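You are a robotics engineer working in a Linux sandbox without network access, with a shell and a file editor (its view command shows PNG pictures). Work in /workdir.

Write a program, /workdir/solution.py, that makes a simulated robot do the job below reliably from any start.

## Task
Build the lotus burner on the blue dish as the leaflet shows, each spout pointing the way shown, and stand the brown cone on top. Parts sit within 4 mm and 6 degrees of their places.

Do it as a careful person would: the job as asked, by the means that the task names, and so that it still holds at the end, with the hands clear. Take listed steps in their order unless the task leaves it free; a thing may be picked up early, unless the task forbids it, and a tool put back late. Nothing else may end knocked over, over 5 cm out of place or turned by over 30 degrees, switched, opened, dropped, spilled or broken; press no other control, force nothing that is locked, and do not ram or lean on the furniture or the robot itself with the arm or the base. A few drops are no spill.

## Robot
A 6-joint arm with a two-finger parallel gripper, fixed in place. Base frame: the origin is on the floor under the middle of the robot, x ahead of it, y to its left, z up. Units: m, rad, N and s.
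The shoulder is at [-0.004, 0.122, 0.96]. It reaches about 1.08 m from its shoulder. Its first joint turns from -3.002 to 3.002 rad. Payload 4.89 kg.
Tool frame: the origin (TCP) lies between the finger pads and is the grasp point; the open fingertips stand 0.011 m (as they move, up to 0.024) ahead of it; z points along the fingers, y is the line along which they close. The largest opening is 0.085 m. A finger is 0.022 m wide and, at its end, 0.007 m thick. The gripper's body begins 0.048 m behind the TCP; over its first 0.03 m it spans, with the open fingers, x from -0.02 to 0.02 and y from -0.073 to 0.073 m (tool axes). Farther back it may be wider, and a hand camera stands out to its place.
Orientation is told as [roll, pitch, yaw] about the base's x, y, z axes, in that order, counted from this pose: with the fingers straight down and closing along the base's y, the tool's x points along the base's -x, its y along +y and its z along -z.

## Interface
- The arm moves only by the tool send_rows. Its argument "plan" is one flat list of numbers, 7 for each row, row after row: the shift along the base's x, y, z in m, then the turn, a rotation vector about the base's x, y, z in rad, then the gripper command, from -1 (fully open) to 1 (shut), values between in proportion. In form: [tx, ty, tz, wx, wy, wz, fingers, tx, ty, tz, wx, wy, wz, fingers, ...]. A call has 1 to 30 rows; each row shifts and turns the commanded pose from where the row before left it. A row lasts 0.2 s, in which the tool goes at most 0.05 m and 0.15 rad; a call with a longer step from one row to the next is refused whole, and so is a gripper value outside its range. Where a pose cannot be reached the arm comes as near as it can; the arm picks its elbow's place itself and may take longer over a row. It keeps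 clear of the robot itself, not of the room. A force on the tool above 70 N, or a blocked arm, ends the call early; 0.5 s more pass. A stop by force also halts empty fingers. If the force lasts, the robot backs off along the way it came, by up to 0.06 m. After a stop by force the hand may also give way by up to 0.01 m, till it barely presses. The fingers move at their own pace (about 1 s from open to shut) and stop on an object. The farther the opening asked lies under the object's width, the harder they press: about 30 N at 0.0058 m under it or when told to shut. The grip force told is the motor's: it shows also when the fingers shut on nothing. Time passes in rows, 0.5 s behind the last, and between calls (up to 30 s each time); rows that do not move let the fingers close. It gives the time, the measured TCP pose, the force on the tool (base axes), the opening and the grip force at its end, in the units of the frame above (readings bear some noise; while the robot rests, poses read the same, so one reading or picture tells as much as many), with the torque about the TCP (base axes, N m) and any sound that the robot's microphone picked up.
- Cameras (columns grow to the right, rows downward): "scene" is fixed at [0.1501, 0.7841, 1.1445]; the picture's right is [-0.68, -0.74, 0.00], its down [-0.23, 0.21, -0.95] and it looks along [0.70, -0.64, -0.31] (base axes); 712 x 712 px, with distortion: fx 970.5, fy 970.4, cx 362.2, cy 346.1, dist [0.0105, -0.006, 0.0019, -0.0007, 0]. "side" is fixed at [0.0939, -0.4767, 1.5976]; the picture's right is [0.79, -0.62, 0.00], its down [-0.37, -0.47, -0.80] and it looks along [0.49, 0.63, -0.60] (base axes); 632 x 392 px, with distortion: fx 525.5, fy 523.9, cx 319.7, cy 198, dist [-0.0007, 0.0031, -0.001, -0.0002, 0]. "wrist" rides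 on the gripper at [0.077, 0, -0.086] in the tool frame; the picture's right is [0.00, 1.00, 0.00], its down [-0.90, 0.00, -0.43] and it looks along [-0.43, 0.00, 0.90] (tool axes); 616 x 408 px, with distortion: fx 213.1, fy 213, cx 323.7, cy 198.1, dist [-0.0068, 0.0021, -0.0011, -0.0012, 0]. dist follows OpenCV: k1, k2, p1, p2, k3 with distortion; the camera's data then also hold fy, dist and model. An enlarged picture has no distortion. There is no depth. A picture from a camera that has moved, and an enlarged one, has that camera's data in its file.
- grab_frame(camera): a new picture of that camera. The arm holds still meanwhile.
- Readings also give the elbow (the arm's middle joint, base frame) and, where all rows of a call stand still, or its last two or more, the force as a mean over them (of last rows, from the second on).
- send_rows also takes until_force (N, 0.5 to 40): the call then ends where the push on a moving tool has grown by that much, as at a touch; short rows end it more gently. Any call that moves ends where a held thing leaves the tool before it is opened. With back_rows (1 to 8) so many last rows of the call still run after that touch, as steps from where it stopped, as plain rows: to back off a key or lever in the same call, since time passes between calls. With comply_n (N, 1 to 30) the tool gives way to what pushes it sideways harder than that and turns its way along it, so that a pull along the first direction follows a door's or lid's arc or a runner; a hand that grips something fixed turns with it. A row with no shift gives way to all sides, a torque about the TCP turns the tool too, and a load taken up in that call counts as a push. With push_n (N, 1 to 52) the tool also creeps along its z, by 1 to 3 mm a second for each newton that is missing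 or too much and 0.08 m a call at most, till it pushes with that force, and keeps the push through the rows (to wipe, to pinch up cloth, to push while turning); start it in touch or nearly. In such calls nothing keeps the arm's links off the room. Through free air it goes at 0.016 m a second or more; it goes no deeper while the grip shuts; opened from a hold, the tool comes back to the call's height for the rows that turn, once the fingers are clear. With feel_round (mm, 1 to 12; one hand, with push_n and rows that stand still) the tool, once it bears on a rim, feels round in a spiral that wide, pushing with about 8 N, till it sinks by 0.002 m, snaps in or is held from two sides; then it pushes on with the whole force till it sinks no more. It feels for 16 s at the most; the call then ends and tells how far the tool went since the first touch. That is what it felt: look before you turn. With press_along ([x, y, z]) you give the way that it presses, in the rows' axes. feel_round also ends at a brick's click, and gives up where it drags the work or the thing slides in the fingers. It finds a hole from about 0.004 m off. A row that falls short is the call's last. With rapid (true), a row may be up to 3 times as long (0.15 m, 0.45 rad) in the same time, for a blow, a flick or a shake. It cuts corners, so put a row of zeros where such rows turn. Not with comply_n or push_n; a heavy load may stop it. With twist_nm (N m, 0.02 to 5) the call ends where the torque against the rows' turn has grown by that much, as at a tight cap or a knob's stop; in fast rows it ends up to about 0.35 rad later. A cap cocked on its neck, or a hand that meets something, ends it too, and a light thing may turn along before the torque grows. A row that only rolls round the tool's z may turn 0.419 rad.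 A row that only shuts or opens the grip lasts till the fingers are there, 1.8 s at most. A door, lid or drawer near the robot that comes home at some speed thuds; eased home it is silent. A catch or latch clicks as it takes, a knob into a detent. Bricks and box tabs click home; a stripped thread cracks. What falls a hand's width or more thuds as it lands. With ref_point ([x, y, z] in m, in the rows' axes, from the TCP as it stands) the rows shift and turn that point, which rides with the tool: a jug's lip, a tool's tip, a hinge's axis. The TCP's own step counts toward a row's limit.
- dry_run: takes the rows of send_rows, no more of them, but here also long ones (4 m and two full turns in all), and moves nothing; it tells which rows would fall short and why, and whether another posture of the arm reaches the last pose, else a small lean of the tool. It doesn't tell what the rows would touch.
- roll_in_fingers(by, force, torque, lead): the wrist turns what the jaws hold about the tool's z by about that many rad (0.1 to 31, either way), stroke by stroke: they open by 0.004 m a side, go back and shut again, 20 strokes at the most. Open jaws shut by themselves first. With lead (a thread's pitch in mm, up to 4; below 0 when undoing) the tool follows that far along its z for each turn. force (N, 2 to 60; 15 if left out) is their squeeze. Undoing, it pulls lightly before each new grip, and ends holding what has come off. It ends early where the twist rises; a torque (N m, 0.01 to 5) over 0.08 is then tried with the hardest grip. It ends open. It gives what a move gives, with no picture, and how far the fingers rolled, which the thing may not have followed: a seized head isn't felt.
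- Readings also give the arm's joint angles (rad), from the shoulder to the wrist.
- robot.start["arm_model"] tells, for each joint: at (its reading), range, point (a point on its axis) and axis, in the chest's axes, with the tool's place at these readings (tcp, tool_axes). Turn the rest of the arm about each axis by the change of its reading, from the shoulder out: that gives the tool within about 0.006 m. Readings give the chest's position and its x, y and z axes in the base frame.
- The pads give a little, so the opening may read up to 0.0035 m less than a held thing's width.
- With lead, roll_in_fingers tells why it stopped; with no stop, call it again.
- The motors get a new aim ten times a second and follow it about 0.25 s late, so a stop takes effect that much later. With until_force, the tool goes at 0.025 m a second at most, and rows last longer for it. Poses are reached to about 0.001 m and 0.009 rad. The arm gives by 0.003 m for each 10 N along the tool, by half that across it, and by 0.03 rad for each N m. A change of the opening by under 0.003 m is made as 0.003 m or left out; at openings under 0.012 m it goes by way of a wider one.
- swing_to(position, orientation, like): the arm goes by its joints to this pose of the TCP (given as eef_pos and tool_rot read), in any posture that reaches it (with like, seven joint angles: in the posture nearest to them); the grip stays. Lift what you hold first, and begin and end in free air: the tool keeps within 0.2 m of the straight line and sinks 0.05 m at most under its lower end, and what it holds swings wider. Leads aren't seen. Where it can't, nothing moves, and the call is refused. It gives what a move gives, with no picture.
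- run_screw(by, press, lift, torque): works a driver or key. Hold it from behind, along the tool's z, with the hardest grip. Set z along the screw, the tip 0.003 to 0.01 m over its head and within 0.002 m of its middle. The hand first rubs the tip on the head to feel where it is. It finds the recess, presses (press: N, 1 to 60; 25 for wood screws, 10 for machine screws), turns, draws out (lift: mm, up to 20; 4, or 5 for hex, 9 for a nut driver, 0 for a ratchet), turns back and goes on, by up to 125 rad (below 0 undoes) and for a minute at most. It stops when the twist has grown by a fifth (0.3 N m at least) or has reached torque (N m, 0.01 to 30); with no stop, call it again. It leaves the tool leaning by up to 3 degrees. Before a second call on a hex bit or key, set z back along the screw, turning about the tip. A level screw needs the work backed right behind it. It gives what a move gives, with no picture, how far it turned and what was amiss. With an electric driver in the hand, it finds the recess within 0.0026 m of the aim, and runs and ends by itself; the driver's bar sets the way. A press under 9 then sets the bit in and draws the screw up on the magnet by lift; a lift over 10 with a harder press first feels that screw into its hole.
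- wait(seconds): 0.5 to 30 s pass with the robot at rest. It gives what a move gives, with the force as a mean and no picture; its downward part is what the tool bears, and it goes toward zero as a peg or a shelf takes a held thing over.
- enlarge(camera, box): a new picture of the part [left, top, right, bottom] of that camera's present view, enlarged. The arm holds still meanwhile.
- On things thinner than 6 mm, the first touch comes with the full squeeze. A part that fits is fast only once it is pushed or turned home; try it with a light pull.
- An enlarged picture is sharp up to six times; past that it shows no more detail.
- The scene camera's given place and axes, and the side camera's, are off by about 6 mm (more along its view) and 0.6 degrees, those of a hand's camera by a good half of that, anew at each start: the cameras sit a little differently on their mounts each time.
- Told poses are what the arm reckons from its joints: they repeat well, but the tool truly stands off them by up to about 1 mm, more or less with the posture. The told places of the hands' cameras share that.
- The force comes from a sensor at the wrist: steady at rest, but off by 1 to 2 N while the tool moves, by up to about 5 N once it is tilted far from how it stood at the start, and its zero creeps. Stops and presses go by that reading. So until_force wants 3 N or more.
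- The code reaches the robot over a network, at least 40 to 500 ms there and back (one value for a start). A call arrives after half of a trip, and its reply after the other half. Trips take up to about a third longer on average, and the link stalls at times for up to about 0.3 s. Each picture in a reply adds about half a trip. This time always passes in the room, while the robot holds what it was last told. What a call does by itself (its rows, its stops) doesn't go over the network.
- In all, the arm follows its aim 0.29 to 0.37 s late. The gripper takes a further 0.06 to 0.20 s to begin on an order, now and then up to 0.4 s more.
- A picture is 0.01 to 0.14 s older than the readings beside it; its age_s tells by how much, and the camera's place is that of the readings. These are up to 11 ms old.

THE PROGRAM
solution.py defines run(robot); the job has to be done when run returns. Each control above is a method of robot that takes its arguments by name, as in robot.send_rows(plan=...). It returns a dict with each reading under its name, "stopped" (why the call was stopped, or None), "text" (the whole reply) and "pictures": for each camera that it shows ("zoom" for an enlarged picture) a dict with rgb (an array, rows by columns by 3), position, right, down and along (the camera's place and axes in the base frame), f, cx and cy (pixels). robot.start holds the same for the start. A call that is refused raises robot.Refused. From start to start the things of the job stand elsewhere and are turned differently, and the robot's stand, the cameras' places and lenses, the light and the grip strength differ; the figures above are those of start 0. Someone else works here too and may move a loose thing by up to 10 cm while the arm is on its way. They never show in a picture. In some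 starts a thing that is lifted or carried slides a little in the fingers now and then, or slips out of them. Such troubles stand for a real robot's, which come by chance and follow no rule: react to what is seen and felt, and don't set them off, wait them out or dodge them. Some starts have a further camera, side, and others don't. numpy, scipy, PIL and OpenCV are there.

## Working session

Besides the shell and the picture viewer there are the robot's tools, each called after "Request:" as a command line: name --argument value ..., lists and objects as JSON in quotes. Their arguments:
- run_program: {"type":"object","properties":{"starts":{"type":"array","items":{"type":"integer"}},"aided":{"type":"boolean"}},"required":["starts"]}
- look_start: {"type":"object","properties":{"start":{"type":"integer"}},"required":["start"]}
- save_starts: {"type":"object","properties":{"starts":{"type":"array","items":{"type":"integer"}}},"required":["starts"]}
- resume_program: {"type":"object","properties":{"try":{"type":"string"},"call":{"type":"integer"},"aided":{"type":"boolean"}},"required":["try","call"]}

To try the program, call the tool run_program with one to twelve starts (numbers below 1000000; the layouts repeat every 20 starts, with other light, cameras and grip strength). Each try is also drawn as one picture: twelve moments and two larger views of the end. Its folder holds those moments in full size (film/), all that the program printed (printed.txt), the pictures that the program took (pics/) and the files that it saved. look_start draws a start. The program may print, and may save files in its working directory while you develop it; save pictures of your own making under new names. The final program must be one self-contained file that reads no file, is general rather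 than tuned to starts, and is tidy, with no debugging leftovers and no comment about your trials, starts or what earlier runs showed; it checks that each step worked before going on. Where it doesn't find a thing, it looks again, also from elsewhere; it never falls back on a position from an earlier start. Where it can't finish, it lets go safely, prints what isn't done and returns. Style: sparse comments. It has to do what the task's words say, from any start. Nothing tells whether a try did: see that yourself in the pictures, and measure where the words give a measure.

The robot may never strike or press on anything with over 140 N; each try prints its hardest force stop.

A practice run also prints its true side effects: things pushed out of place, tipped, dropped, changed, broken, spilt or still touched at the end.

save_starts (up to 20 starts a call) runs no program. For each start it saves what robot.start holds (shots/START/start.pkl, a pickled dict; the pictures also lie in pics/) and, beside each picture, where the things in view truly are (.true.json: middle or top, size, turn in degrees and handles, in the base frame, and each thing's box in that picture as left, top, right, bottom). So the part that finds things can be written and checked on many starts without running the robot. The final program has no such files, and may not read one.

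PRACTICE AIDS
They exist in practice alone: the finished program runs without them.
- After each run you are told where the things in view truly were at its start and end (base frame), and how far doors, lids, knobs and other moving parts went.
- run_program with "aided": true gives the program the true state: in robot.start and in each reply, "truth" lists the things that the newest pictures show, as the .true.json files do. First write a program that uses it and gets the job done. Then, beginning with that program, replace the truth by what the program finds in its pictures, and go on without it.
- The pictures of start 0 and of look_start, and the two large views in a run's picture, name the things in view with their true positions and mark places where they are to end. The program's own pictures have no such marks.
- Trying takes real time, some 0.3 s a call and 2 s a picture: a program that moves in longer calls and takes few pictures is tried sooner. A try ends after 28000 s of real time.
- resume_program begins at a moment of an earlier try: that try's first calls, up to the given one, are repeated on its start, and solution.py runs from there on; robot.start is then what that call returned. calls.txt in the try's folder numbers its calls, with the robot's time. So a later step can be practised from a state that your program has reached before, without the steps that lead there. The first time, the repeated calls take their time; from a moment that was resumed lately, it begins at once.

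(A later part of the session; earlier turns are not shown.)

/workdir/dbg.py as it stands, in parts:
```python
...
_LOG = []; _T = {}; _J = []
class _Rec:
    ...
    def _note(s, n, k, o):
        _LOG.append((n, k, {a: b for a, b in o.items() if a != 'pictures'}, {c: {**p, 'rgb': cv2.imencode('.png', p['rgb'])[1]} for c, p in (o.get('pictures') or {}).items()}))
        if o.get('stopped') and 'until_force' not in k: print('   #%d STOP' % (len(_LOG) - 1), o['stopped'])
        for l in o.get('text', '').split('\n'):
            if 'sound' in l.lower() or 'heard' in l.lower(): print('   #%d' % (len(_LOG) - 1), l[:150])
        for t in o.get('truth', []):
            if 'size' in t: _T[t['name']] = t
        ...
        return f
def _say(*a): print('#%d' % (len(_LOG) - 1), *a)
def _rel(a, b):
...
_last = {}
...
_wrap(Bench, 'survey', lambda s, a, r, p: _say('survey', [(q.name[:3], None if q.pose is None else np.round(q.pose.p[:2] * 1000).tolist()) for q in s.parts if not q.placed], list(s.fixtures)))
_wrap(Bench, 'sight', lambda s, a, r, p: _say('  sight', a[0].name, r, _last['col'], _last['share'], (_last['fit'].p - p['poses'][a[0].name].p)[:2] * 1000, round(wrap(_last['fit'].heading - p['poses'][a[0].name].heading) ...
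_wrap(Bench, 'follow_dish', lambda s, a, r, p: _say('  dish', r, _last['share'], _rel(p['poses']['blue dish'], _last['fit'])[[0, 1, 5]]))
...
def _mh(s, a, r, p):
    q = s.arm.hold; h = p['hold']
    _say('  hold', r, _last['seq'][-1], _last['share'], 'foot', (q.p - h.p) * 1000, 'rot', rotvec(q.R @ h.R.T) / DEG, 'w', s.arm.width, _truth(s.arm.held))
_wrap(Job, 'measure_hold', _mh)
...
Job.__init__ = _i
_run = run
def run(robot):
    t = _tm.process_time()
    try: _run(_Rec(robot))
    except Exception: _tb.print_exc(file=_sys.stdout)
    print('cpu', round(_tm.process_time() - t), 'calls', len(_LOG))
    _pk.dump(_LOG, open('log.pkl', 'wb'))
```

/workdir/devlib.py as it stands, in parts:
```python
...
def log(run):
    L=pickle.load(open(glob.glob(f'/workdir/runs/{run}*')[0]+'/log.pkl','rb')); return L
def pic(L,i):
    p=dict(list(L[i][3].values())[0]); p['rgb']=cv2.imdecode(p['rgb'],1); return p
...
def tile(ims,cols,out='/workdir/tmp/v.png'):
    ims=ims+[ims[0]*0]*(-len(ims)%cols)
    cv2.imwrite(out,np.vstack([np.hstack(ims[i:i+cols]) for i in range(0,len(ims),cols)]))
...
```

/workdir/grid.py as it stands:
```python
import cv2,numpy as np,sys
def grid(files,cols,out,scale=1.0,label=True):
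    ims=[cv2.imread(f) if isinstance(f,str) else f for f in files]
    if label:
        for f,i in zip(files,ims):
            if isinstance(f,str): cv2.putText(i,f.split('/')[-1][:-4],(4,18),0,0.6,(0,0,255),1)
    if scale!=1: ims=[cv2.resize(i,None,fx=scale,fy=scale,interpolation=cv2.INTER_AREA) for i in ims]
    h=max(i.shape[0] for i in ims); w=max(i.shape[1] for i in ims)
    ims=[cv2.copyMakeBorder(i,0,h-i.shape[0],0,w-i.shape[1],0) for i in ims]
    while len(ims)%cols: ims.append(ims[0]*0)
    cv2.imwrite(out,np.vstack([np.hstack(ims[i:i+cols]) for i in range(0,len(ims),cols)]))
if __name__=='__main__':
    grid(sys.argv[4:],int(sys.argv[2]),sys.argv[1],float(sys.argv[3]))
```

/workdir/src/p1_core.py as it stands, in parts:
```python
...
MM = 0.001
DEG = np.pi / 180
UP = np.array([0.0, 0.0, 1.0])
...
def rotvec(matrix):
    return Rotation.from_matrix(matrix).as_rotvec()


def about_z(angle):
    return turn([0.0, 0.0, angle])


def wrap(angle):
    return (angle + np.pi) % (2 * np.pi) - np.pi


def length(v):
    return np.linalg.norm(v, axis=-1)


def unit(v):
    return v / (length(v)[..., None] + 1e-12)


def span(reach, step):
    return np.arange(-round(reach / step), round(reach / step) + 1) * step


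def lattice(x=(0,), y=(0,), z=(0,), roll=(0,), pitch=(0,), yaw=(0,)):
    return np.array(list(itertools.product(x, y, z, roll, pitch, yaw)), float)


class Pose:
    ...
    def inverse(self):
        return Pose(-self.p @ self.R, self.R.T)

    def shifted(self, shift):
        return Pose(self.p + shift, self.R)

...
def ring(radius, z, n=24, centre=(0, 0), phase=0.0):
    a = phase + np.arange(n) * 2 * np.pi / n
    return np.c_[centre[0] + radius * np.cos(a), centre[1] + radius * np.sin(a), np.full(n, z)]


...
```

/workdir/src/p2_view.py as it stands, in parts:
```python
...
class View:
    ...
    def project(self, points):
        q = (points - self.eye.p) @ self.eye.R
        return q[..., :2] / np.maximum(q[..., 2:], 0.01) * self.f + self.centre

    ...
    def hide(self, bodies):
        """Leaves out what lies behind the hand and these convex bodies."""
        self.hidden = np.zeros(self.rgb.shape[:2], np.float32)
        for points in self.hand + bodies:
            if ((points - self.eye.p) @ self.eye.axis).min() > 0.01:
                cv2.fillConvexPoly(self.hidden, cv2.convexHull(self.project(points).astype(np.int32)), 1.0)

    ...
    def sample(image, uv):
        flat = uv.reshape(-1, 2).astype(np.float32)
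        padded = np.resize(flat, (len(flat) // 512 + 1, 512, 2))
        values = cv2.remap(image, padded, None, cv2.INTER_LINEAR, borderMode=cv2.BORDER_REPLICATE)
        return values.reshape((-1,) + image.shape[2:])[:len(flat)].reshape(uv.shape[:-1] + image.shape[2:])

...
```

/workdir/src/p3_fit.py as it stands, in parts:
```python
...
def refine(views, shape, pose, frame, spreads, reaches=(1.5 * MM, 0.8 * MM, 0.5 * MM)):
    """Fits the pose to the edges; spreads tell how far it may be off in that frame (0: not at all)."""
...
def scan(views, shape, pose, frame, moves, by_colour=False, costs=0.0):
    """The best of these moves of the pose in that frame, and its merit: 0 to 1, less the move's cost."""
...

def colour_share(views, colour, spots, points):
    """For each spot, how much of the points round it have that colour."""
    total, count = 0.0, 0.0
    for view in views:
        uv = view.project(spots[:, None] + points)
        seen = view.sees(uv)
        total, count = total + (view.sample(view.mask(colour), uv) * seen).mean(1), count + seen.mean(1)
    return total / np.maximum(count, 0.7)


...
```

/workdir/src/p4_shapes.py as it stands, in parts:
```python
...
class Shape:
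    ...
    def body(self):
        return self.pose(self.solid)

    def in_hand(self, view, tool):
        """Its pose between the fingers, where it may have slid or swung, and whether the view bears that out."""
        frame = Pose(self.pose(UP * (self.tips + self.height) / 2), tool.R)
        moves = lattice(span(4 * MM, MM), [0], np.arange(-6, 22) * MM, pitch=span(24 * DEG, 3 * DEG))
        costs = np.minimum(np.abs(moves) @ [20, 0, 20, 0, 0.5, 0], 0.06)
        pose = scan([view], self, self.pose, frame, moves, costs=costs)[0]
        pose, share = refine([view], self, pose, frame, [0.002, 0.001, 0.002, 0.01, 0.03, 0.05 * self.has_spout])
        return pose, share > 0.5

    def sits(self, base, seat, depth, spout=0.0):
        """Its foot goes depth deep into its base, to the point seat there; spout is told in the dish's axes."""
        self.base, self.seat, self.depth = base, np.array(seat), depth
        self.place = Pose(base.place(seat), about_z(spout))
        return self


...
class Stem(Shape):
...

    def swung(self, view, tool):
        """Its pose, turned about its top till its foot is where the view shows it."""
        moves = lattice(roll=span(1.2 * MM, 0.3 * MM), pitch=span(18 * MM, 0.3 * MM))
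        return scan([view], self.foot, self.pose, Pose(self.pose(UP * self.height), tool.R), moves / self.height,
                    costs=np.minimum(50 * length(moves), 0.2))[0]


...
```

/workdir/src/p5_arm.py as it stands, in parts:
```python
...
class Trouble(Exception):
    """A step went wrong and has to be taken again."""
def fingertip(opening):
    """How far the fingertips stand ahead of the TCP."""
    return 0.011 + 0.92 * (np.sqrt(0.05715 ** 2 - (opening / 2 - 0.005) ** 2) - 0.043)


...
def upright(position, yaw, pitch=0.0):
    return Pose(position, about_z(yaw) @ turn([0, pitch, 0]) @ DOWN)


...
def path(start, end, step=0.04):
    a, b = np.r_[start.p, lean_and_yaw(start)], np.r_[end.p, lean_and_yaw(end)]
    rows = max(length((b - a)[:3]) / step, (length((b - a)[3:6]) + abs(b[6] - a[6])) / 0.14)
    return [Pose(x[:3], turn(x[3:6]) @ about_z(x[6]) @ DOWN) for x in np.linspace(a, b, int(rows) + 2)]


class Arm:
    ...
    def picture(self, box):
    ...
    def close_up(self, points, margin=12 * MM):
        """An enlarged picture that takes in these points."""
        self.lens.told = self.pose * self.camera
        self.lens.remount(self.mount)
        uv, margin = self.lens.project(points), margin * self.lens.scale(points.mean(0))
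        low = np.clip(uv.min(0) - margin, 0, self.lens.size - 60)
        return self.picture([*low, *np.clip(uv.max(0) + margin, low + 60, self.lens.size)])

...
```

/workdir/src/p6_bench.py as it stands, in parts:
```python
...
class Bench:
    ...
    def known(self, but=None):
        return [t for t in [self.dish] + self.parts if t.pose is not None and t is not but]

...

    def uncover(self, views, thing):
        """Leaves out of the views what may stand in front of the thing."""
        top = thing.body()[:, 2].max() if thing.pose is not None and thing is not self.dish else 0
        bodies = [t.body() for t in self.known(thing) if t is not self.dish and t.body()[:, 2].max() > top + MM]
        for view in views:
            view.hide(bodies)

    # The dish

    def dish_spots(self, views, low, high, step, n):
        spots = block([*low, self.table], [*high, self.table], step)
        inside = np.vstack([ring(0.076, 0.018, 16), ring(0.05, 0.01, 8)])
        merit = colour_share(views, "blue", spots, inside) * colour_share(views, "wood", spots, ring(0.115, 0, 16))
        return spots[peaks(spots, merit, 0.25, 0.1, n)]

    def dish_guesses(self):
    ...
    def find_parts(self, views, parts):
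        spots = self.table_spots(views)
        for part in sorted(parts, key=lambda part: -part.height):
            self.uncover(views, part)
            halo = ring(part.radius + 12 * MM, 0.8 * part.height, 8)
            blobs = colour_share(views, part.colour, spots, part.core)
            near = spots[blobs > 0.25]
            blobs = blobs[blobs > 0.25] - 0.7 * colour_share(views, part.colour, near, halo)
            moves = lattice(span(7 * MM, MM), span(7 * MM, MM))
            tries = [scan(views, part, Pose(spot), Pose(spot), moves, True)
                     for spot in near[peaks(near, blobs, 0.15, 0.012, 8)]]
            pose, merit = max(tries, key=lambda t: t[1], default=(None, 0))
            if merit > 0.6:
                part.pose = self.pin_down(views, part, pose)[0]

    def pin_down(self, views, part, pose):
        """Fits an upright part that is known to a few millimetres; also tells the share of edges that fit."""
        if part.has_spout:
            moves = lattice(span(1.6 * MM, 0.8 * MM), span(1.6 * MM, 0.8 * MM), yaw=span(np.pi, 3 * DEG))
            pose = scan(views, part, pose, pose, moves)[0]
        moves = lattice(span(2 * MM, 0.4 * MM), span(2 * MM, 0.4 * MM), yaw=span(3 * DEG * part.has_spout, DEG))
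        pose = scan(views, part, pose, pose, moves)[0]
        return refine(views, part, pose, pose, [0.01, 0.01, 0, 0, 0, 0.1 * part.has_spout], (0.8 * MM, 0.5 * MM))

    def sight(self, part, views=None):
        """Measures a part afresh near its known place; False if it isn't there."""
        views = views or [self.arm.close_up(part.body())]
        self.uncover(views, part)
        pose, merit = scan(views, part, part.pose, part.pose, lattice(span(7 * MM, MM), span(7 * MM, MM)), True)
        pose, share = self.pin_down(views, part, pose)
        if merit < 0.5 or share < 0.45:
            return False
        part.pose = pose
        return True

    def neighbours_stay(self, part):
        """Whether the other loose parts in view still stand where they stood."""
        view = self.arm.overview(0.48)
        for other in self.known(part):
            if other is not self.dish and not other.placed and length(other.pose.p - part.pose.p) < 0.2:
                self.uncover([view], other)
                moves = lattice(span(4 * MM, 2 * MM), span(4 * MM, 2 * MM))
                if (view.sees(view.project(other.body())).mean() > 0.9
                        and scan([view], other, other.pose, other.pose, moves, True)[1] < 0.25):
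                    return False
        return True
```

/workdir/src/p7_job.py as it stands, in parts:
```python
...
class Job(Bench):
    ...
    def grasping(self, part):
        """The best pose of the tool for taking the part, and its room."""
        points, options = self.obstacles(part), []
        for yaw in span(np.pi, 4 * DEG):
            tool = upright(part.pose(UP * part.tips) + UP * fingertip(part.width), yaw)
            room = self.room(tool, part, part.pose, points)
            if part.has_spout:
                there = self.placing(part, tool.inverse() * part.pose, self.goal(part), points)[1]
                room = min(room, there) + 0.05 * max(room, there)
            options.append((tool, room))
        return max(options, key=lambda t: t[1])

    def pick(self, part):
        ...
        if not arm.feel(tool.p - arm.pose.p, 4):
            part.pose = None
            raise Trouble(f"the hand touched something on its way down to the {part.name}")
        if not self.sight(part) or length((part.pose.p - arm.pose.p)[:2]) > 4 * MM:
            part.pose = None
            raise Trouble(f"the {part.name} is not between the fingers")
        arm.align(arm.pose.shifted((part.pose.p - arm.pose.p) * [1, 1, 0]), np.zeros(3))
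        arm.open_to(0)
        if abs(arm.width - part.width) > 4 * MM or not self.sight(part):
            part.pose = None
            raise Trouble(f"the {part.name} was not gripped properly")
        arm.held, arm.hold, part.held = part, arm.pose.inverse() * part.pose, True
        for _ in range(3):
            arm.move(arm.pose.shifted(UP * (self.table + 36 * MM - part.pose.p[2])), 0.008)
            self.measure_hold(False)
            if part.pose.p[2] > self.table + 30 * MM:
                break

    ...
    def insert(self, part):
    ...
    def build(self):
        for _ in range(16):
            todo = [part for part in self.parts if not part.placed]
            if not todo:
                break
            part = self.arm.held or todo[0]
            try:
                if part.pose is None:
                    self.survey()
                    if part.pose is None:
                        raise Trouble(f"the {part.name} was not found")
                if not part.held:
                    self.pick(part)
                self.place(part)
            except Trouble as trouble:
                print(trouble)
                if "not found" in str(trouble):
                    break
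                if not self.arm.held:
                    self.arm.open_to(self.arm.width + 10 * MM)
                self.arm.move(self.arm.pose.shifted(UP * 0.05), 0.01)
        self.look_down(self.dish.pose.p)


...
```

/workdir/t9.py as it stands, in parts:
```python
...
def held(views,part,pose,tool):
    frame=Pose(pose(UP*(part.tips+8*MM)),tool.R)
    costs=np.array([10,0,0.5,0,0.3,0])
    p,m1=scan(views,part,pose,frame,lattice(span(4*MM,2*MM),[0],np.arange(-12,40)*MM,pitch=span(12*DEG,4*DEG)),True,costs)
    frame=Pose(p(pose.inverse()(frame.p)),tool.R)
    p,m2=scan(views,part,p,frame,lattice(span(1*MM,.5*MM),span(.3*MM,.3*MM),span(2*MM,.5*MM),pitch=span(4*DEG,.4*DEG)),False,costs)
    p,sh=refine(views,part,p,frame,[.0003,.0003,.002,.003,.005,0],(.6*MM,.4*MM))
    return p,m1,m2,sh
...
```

```bash
cd /workdir && head -70 runs/007_start110/printed.txt | cut -c1-170; grep -v '^#' runs/007_start112/printed.txt
```

```text
#25 cal [767.88 317.3  740.99] -84.5 [ 0.87 -0.25  7.2  -0.97  3.14 -8.05]
#25 survey [('sho', [604.0, 213.0]), ('med', [717.0, 478.0]), ('lon', [761.0, 483.0]), ('gre', [820.0, 67.0]), ('yel', [694.0, 120.0]), ('pin', [836.0, 158.0]), ('bro', [
#27 grasp short stem yaw 96 room 14.0
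#31   sight short stem True 1.0 0.75 [ 0.07 -0.37] 0.0 vs truth [-0.  -1.1  1. ] 
#34   sight short stem True 1.0 0.88 [-0.2   0.06] 0.0 vs truth [-0.2 -1.   1. ] 
#38   sight short stem True 1.0 0.62 [-1.01 -0.17] 0.0 vs truth [-1.2 -0.2  1. ] 
#40   hold True 1.0 0.62 foot [0. 0. 0.] rot [ 0. -0. -0.] w 0.0121 vs truth [-1.2 -0.3  1.5] 
#44   dish True 0.95 [ 0.09 -0.56 -0.05]
#45   hold True 0.85 0.95 foot [-0.3  0.  -0.5] rot [ 0.37 -0.37 -0.  ] w 0.0121 vs truth [-0.7 -0.7  1.4] 
#51   hold True 0.91 0.95 foot [-0.  -0.9  0.5] rot [0.37 0.   0.  ] w 0.0121 vs truth [-0.8 -0.8  1.4] 
#56   feel False [ 0.17 -0.06  0.51] F [0.3, 0.3, 1.0]
#60   sight short stem True 0.7 0.97 [-0.2   0.06] 0.0 vs truth [-0.3 -0.8  1.5] 
#60 PLACED short stem [0.51 0.  ] t 73.3
#62 grasp medium stem yaw 160 room 13.8
#67   sight medium stem True 1.0 0.88 [ 0.69 -0.08] 0.0 vs truth [-0.7 -0.9  1. ] 
#70   sight medium stem True 0.96 0.91 [ 0.   -0.26] 0.0 vs truth [-0.7 -1.1  1. ] 
#74   sight medium stem True 0.94 0.77 [-0.16 -0.26] 0.0 vs truth [ 0.1 -0.4  1. ] 
#76   hold True 1.0 0.77 foot [0.  0.3 0.5] rot [-0.  0.  0.] w 0.0121 vs truth [-1.4 -0.7  0.1] 
#80   dish True 0.93 [-0.33  0.42  0.04]
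#81   hold True 0.97 0.93 foot [ 0.  -0.6  0. ] rot [ 0.42 -0.    0.  ] w 0.0121 vs truth [-1.4 -0.2  0.9] 
#88   hold True 0.87 0.93 foot [ 0.3  0.  -0. ] rot [ 0.21  0.21 -0.  ] w 0.0121 vs truth [-1.1 -0.9 -0. ] 
#91   feel False [-0.1  -0.75 -0.79] F [0.4, 0.2, 0.9]
#95   sight medium stem True 0.8 0.8 [-0.42  0.53] 0.0 vs truth [-0.1 -0.8  0.2] 
#95 PLACED medium stem [0.97 0.  ] t 115.9
#97 grasp long stem yaw 160 room 14.0
#101   sight long stem True 0.99 0.72 [ 1.35 -0.4 ] 0.0 vs truth [ 0.4 -0.8  1. ] 
#104   sight long stem True 0.95 0.82 [-0.3  -0.04] 0.0 vs truth [ 0.1 -0.9  1. ] 
#108   sight long stem True 0.94 0.65 [ 0.02 -0.73] 0.0 vs truth [ 0.1 -0.6  1. ] 
#110   hold True 1.0 0.65 foot [ 0.   0.6 -0.5] rot [-0. -0.  0.] w 0.0121 vs truth [ 0.1 -1.   1.4] 
#113   dish True 0.92 [0.25 0.07 0.02]
#114   hold True 0.88 0.92 foot [ 0.  -0.6  0.5] rot [ 0.29  0.   -0.  ] w 0.0121 vs truth [-0.2 -1.   1.1] 
#119   hold True 0.84 0.92 foot [ 0.  -0.6  0. ] rot [-0. -0. -0.] w 0.0121 vs truth [-0.4 -0.3  0.3] 
#123   feel False [ 0.37  0.18 -0.19] F [0.4, -0.2, 0.9]
#127   sight long stem True 0.75 0.75 [-0.62 -0.36] 0.0 vs truth [-0.2 -0.7  0.8] 
#127 PLACED long stem [0.36 0.  ] t 157.4
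#129 grasp green bowl yaw -148 room 14.1
#134   sight green bowl True 0.86 0.84 [0.91 0.18] -6.0 vs truth [0.7 0.3 1. ] -0.5
#134 grasp green bowl yaw -160 room 14.2
#139   sight green bowl True 0.85 0.72 [-0.02 -0.39] 0.3 vs truth [ 0.6 -0.   1. ] -0.2
#145   sight green bowl True 0.78 0.83 [0.08 0.14] -0.4 vs truth [0.7 0.1 1. ] -0.6
#149   sight green bowl True 0.8 0.83 [ 0.17 -0.35] 0.1 vs truth [ 0.9 -0.3  1. ] -0.5
#151   hold True 0.91 0.85 foot [-0.59 -0.35  0.42] rot [ 0.19 -0.36 -0.09] w 0.0577 vs truth [ 0.2 -0.3  0.2] -0.4
#155   dish True 0.93 [0.57 0.17 0.11]
#156   sight short stem False 0.5 0.99 [-0.53  0.94] 0.0 vs truth [ 0.4 -1.2  1.5] 
the short stem is not where it was put
#159   dish True 0.93 [-0.63 -0.29 -0.11]
#160   sight short stem True 0.6 0.56 [-1.15  0.14] 0.0 vs truth [-1.1 -0.5  1.5] 
#161   hold True 0.9 0.81 foot [ 0.62 -0.14 -0.07] rot [0.26 0.39 0.21] w 0.0577 vs truth [-0.7  0.2  1.2] -1.0
#171   hold True 0.92 0.81 foot [-0.41 -0.03  0.39] rot [-0.09 -0.12 -0.54] w 0.0577 vs truth [-0.9  0.1  0. ] 0.1
#173   feel False [ 0.86 -0.48 -0.76] F [0.1, 0.3, 1.6]
#177   sight green bowl True 0.9 0.85 [0.65 0.42] -0.1 vs truth [-0.4 -0.2  0.7] -0.5
#177 PLACED green bowl [0.41 0.02] t 221.9
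#179 grasp yellow bowl yaw 92 room 13.8
#184   sight yellow bowl True 0.79 0.86 [-0.01 -0.07] -0.0 vs truth [ 0.2 -0.5  1. ] 0.1
#187   sight yellow bowl True 0.84 0.82 [-0.17 -0.36] -0.0 vs truth [ 0.  -0.9  1. ] 0.1
#194   sight yellow bowl True 0.8 0.8 [-0.51  0.02] -0.4 vs truth [-0.5 -0.9  1. ] -0.3
#196   hold True 0.84 0.77 foot [-0.44  0.31  0.07] rot [0.14 0.1  0.07] w 0.0505 vs truth [-0.7 -0.7  1.2] -0.4
#199   dish True 0.96 [ 0.02 -0.01  0.03]
#200   sight medium stem True 0.94 0.67 [0.78 0.06] 0.0 vs truth [ 0.7 -0.9  0.2] 
#201   hold True 0.85 0.8 foot [-1.29 -0.15 -1.4 ] rot [-0.03 -2.09  0.17] w 0.0505 vs truth [-0.3  0.2  1.4] 0.4
#207   hold True 0.91 0.79 foot [ 0.15 -0.12 -0.15] rot [-0.12 -0.54  0.04] w 0.0505 vs truth [-0.1  0.   0.9] -0.2
#210   feel False [-0.01  0.44  0.93] F [0.2, 0.4, 1.0]
#214   sight yellow bowl True 0.88 0.87 [-0.14 -0.27] 0.0 vs truth [-0.8  0.1  1.1] -0.1
#214 PLACED yellow bowl [0.18 0.1 ] t 266.1
#216 grasp pink bowl yaw -8 room 14.5
#221   sight pink bowl True 0.95 0.82 [0.36 0.17] -123.1 vs truth [ 0.3 -0.1  1. ] 0.1
#221 grasp pink bowl yaw 40 room 14.4
#226   sight pink bowl True 0.96 0.8 [-0.42  0.09] -0.1 vs truth [-0.1  0.   1. ] -0.0
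#229   sight pink bowl True 0.85 0.74 [0.15 0.11] -0.2 vs truth [0.  0.1 1. ] -0.2
#233   sight pink bowl True 0.75 0.75 [-0.63  0.06] 0.7 vs truth [-0.6 -0.8  1. ] -0.5
the brown cone was not gripped properly
cpu 27 calls 318
```

```bash
cd /workdir && python3 -c "
from devlib import *
L=log('007_start111'); ims=[]
M=log('007_start112'); N=log('007_start110')
for l,i in [(L,35),(L,102),(L,130),(L,162),(L,271),(L,278),(M,255),(M,259),(N,156)]:
    im=cv2.resize(pic(l,i)['rgb'][:,:,::-1].copy(),(493,329)); cv2.putText(im,str(i),(4,18),0,0.6,(0,0,255),2); ims.append(im)
tile(ims,3)
"
```

```text
(no output)
```

View /workdir/tmp/v.png

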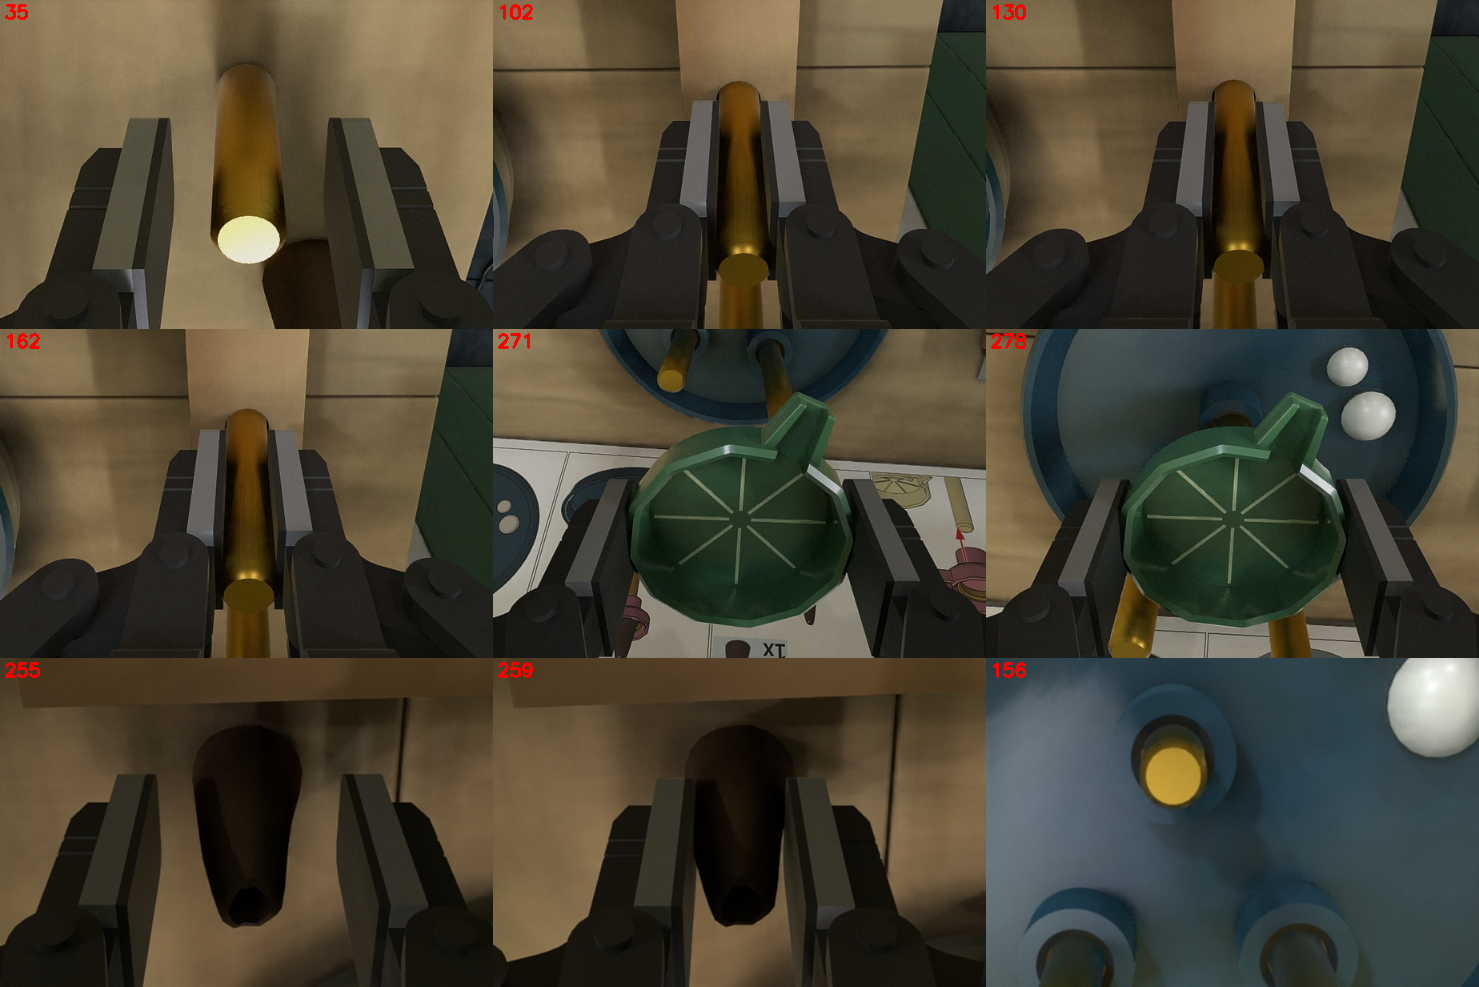

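```bash
cd /workdir && cat > edit.py <<'EOF'
def sub(f,a,b,n=1):
    f='/workdir/'+f; s=open(f).read(); assert s.count(a)>=1,(f,a); open(f,'w').write(s.replace(a,b) if n==0 else s.replace(a,b,n))
def between(f,a,b,new):
    f='/workdir/'+f; s=open(f).read(); i=s.index(a); j=s.index(b,i+1) if b else len(s); open(f,'w').write(s[:i]+new+s[j:])
EOF
python3 - <<'EOF'
from edit import *
between('src/p6_bench.py','    def uncover','    # The dish','''    def uncover(self, views, thing):
        """Leaves out of the views what may stand in front of the thing."""
        def covers(other, eye):
            if thing.pose is None or thing is self.dish:
                return True
            gap = (other.pose(other.middle) - thing.pose(thing.middle)) * [1, 1, 0]
            if length(gap) < other.radius + thing.radius or other.held:
                return other.body()[:, 2].max() > thing.body()[:, 2].max()
            return (eye - thing.pose(thing.middle)) @ unit(gap) > thing.radius

        for view in views:
            view.hide([t.body() for t in self.known(thing) if t is not self.dish and covers(t, view.eye.p)])

''')
between('src/p6_bench.py','    def sight','    def neighbours_stay','''    def sight(self, part):
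        """Measures a part afresh near its known place; False if it isn't there."""
        view = self.arm.close_up(part.body())
        self.uncover([view], part)
        pose, seen = part.standing(view)
        if seen:
            part.pose = pose
        return seen

''')
between('src/p6_bench.py','    def pin_down','    def sight','')
sub('src/p6_bench.py','part.pose = self.pin_down(views, part, pose)[0]','part.pose = part.pin_down(views, pose)')
between('src/p4_shapes.py','    def in_hand','    def sits','''    def pin_down(self, views, pose):
        """Fits it upright, from a place that is right to a few millimetres."""
        if self.has_spout:
            moves = lattice(span(1.6 * MM, 0.8 * MM), span(1.6 * MM, 0.8 * MM), yaw=span(np.pi, 3 * DEG))
            pose = scan(views, self, pose, pose, moves)[0]
        moves = lattice(span(2 * MM, 0.4 * MM), span(2 * MM, 0.4 * MM), yaw=span(3 * DEG * self.has_spout, DEG))
        pose = scan(views, self, pose, pose, moves)[0]
        return refine(views, self, pose, pose, [0.01, 0.01, 0, 0, 0, 0.1 * self.has_spout], (0.8 * MM, 0.5 * MM))[0]

    def standing(self, view):
        """Its pose near the known one, and whether the view bears that out."""
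        moves = lattice(span(12 * MM, MM), span(12 * MM, MM))
        pose, merit = scan([view], self, self.pose, self.pose, moves, True)
        pose = self.pin_down([view], pose)
        return pose, merit > 0.4 and match([view], self, pose) > 0.7

    def in_hand(self, view, tool):
        """The same between the fingers, where it may have slid or swung."""
        pose, spin = self.pose, self.has_spout
        for moves in (lattice(span(3 * MM, 1.5 * MM), [0], np.arange(-6, 22) * MM, pitch=span(24 * DEG, 4 * DEG),
                              yaw=span(12 * DEG * spin, 4 * DEG)),
                      lattice(span(2 * MM, 0.5 * MM), span(0.5 * MM, 0.5 * MM), span(2 * MM, 0.5 * MM),
                              pitch=span(3 * DEG, 1.5 * DEG), yaw=span(4 * DEG * spin, 2 * DEG))):
            frame = Pose(pose(UP * (self.tips + self.height) / 2), tool.R)
            costs = np.minimum(np.abs(moves) @ [10, 0, 10, 0, 0.3, 0.1], 0.05)
            pose = scan([view], self, pose, frame, moves, costs=costs)[0]
        pose = refine([view], self, pose, frame, [0.002, 0.001, 0.002, 0.01, 0.03, 0.1 * spin])[0]
        return pose, match([view], self, pose) > 0.7

''')
between('src/p4_shapes.py','''    def in_hand(self, view, tool):
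        """Its sides''','    def swung','''    def by_top(self, view, shifts):
        """Its sides mirror the room, but its top is an even disc, yellow or glaring."""
        uv = [view.project(self.pose(ring(r * MM, self.height)) + shifts[:, None]) for r in (2.4, 4.1, 5.5)]
        middle, inner, outer = (view.sample(view.smooth, points) for points in uv)
        red, green, blue = inner.mean(1).T
        merit = (np.minimum(length(inner - outer) / 40, 1).mean(1) * np.minimum(4 - 4 * blue / green + (red > 250), 1)
                 - length(middle - middle.mean(1, keepdims=True)).mean(1) / 60)
        return self.pose.shifted(shifts[merit.argmax()]), merit.max() > 0.5

    def standing(self, view):
        pose, seen = self.by_top(view, lattice(span(12 * MM, 0.4 * MM), span(12 * MM, 0.4 * MM))[:, :3])
        return refine([view], self, pose, pose, [0.001, 0.001, 0, 0, 0, 0], (0.6 * MM, 0.4 * MM))[0], seen

    def in_hand(self, view, tool):
        return self.by_top(view, lattice(y=span(0.9 * MM, 0.3 * MM), z=np.arange(-10, 45, 0.5) * MM)[:, :3] @ tool.R.T)

''')
sub('src/p3_fit.py','def colour_share','''def match(views, shape, pose):
    return scan(views, shape, pose, pose, lattice())[1]


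def colour_share''')
sub('src/p7_job.py','''        if abs(arm.width - part.width) > 4 * MM or not self.sight(part):
            part.pose = None
            raise Trouble(f"the {part.name} was not gripped properly")
        arm.held, arm.hold, part.held = part, arm.pose.inverse() * part.pose, True
''','''        if abs(arm.width - part.width) > 4 * MM:
            part.pose = None
            raise Trouble(f"the {part.name} was not gripped properly")
        hold = arm.pose.inverse() * part.pose
        arm.held, arm.hold, part.held = part, Pose(hold.p * [1, 0, 1], hold.R), True
''')
sub('src/p7_job.py','''        for yaw in span(np.pi, 4 * DEG):
            tool = upright(part.pose(UP * part.tips) + UP * fingertip(part.width), yaw)
''','''        for step in range(72):
            tool = upright(part.pose(UP * part.tips) + UP * fingertip(part.width), part.pose.heading + step * 5 * DEG)
''')
sub('src/p7_job.py','''                room = min(room, there) + 0.05 * max(room, there)
''','''                on_flats = step % 6 == 3
                room = min(room, there) + 0.05 * max(room, there) + 3 * MM * on_flats
''')
# dev wrapper
s=open('dbg.py').read()
s=s.replace("def _say(*a): print('#%d' % (len(_LOG) - 1), *a)","""_DET = open('detail.txt', 'w'); _print = print
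def _say(*a): _print('#%d' % (len(_LOG) - 1), *a, file=_DET, flush=True)
def print(*a): _print('#%d' % (len(_LOG) - 1), *a); _say('!!', *a)""")
s=s.replace("print('   #%d STOP' % (len(_LOG) - 1), o['stopped'])","print('STOP', o['stopped'])").replace("print('   #%d' % (len(_LOG) - 1), l[:150])","print(l[:150])")
s=s.replace("        if o.get('stopped') and","""        if o.get('pictures') and _J:
            j = _J[0]; P = lambda q: None if q is None else (q.p, q.R)
            _LOG[-1][2]['snap'] = dict(things={t.name: (P(t.pose), t.held, t.placed) for t in j.parts + [j.dish]}, mount=j.arm.mount, table=j.table, hold=P(j.arm.hold), leaflet=P(j.leaflet), rack=j.fixtures.get('rack'), by=[f.name for f in _tb.extract_stack()[:-2] if f.name != 'f'][-5:])
        if o.get('stopped') and""")
s=s.replace("_last['col'], _last['share'], (_last['fit']","_last['seq'][-1], _last['share'], (_last['fit']")
s=s.replace("""    print('cpu',""","""    _final()
    print('cpu',""")
s=s.replace("_run = run\n","""def _final():
    d = _T.get('blue pond dish'); j = _J[0]
    if not d: return
    D = Pose([*d['centre'][:2], 0.74], about_z(d['yaw'] * DEG)); out = []
    for part in j.parts:
        t = [t for n, t in _T.items() if n.startswith(part.name.split()[0])]
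        if not t: continue
        g = D * part.place; c = g(UP * (0.042 if 'cone' in part.name else part.height) / 2 + np.array([0.006 * part.has_spout, 0, 0]))
        out.append('%s %.1f' % (part.name[:3], length(c - t[0]['centre']) * 1000) + ('/%.0f' % (wrap(t[0]['yaw'] * DEG - g.heading) / DEG) if part.has_spout else '') + (' tilt %s' % t[0]['tilt'] if t[0].get('tilt', 0) > 1.5 else ''))
    print('TRUE', ', '.join(out))
_run = run
""")
s=s.replace("    _say('  hold', r,","    if not r or length(q.p - h.p) > 0.003 or length(rotvec(q.R @ h.R.T)) > 0.05: print('hold', s.arm.held.name, r, (q.p - h.p) * 1000, rotvec(q.R @ h.R.T) / DEG)\n    _say('  hold', r,")
open('dbg.py','w').write(s)
sub('src/p7_job.py','''                if "not found" in str(trouble):''','''                if "not found" in str(trouble) and self.arm.held is None:''')
EOF
cat >> devlib.py <<'EOF'
def restore(ns,L,i):
    """A Job in the state it had when picture i was taken; its robot hands out that picture."""
    class R:
        start={**L[0][2],'pictures':{'wrist':{**L[0][3]['wrist'],'rgb':cv2.imdecode(L[0][3]['wrist']['rgb'],1)}}}
        def enlarge(s,**k): return {'pictures':{'zoom':pic(L,i)}}
    j=ns['Job'](R()); Pose=ns['Pose']; s=L[i][2]['snap']; P=lambda q: None if q is None else Pose(*q)
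    j.arm.state=[L[k][2] for k in range(i) if 'eef_pos' in L[k][2]][-1]
    j.arm.mount,j.table,j.arm.hold,j.leaflet,j.calibrated=s['mount'],s['table'],P(s['hold']),P(s['leaflet']),True
    if s['rack'] is not None: j.fixtures['rack']=s['rack']
    for t in j.parts+[j.dish]:
        q,t.held,t.placed=s['things'][t.name]; t.pose=P(q)
        if t.held: j.arm.held=t
    return j
def tru(L,i,name):
    for k in range(i,-1,-1):
        for t in L[k][2].get('truth',[]):
            if t['name'].startswith(name.split()[0]) and 'size' in t: return t
EOF
python3 mk.py && python3 -c "
import os; os.chdir('/tmp'); import sys; sys.path.insert(0,'/workdir'); import solution"
```

```text
(no output)
```

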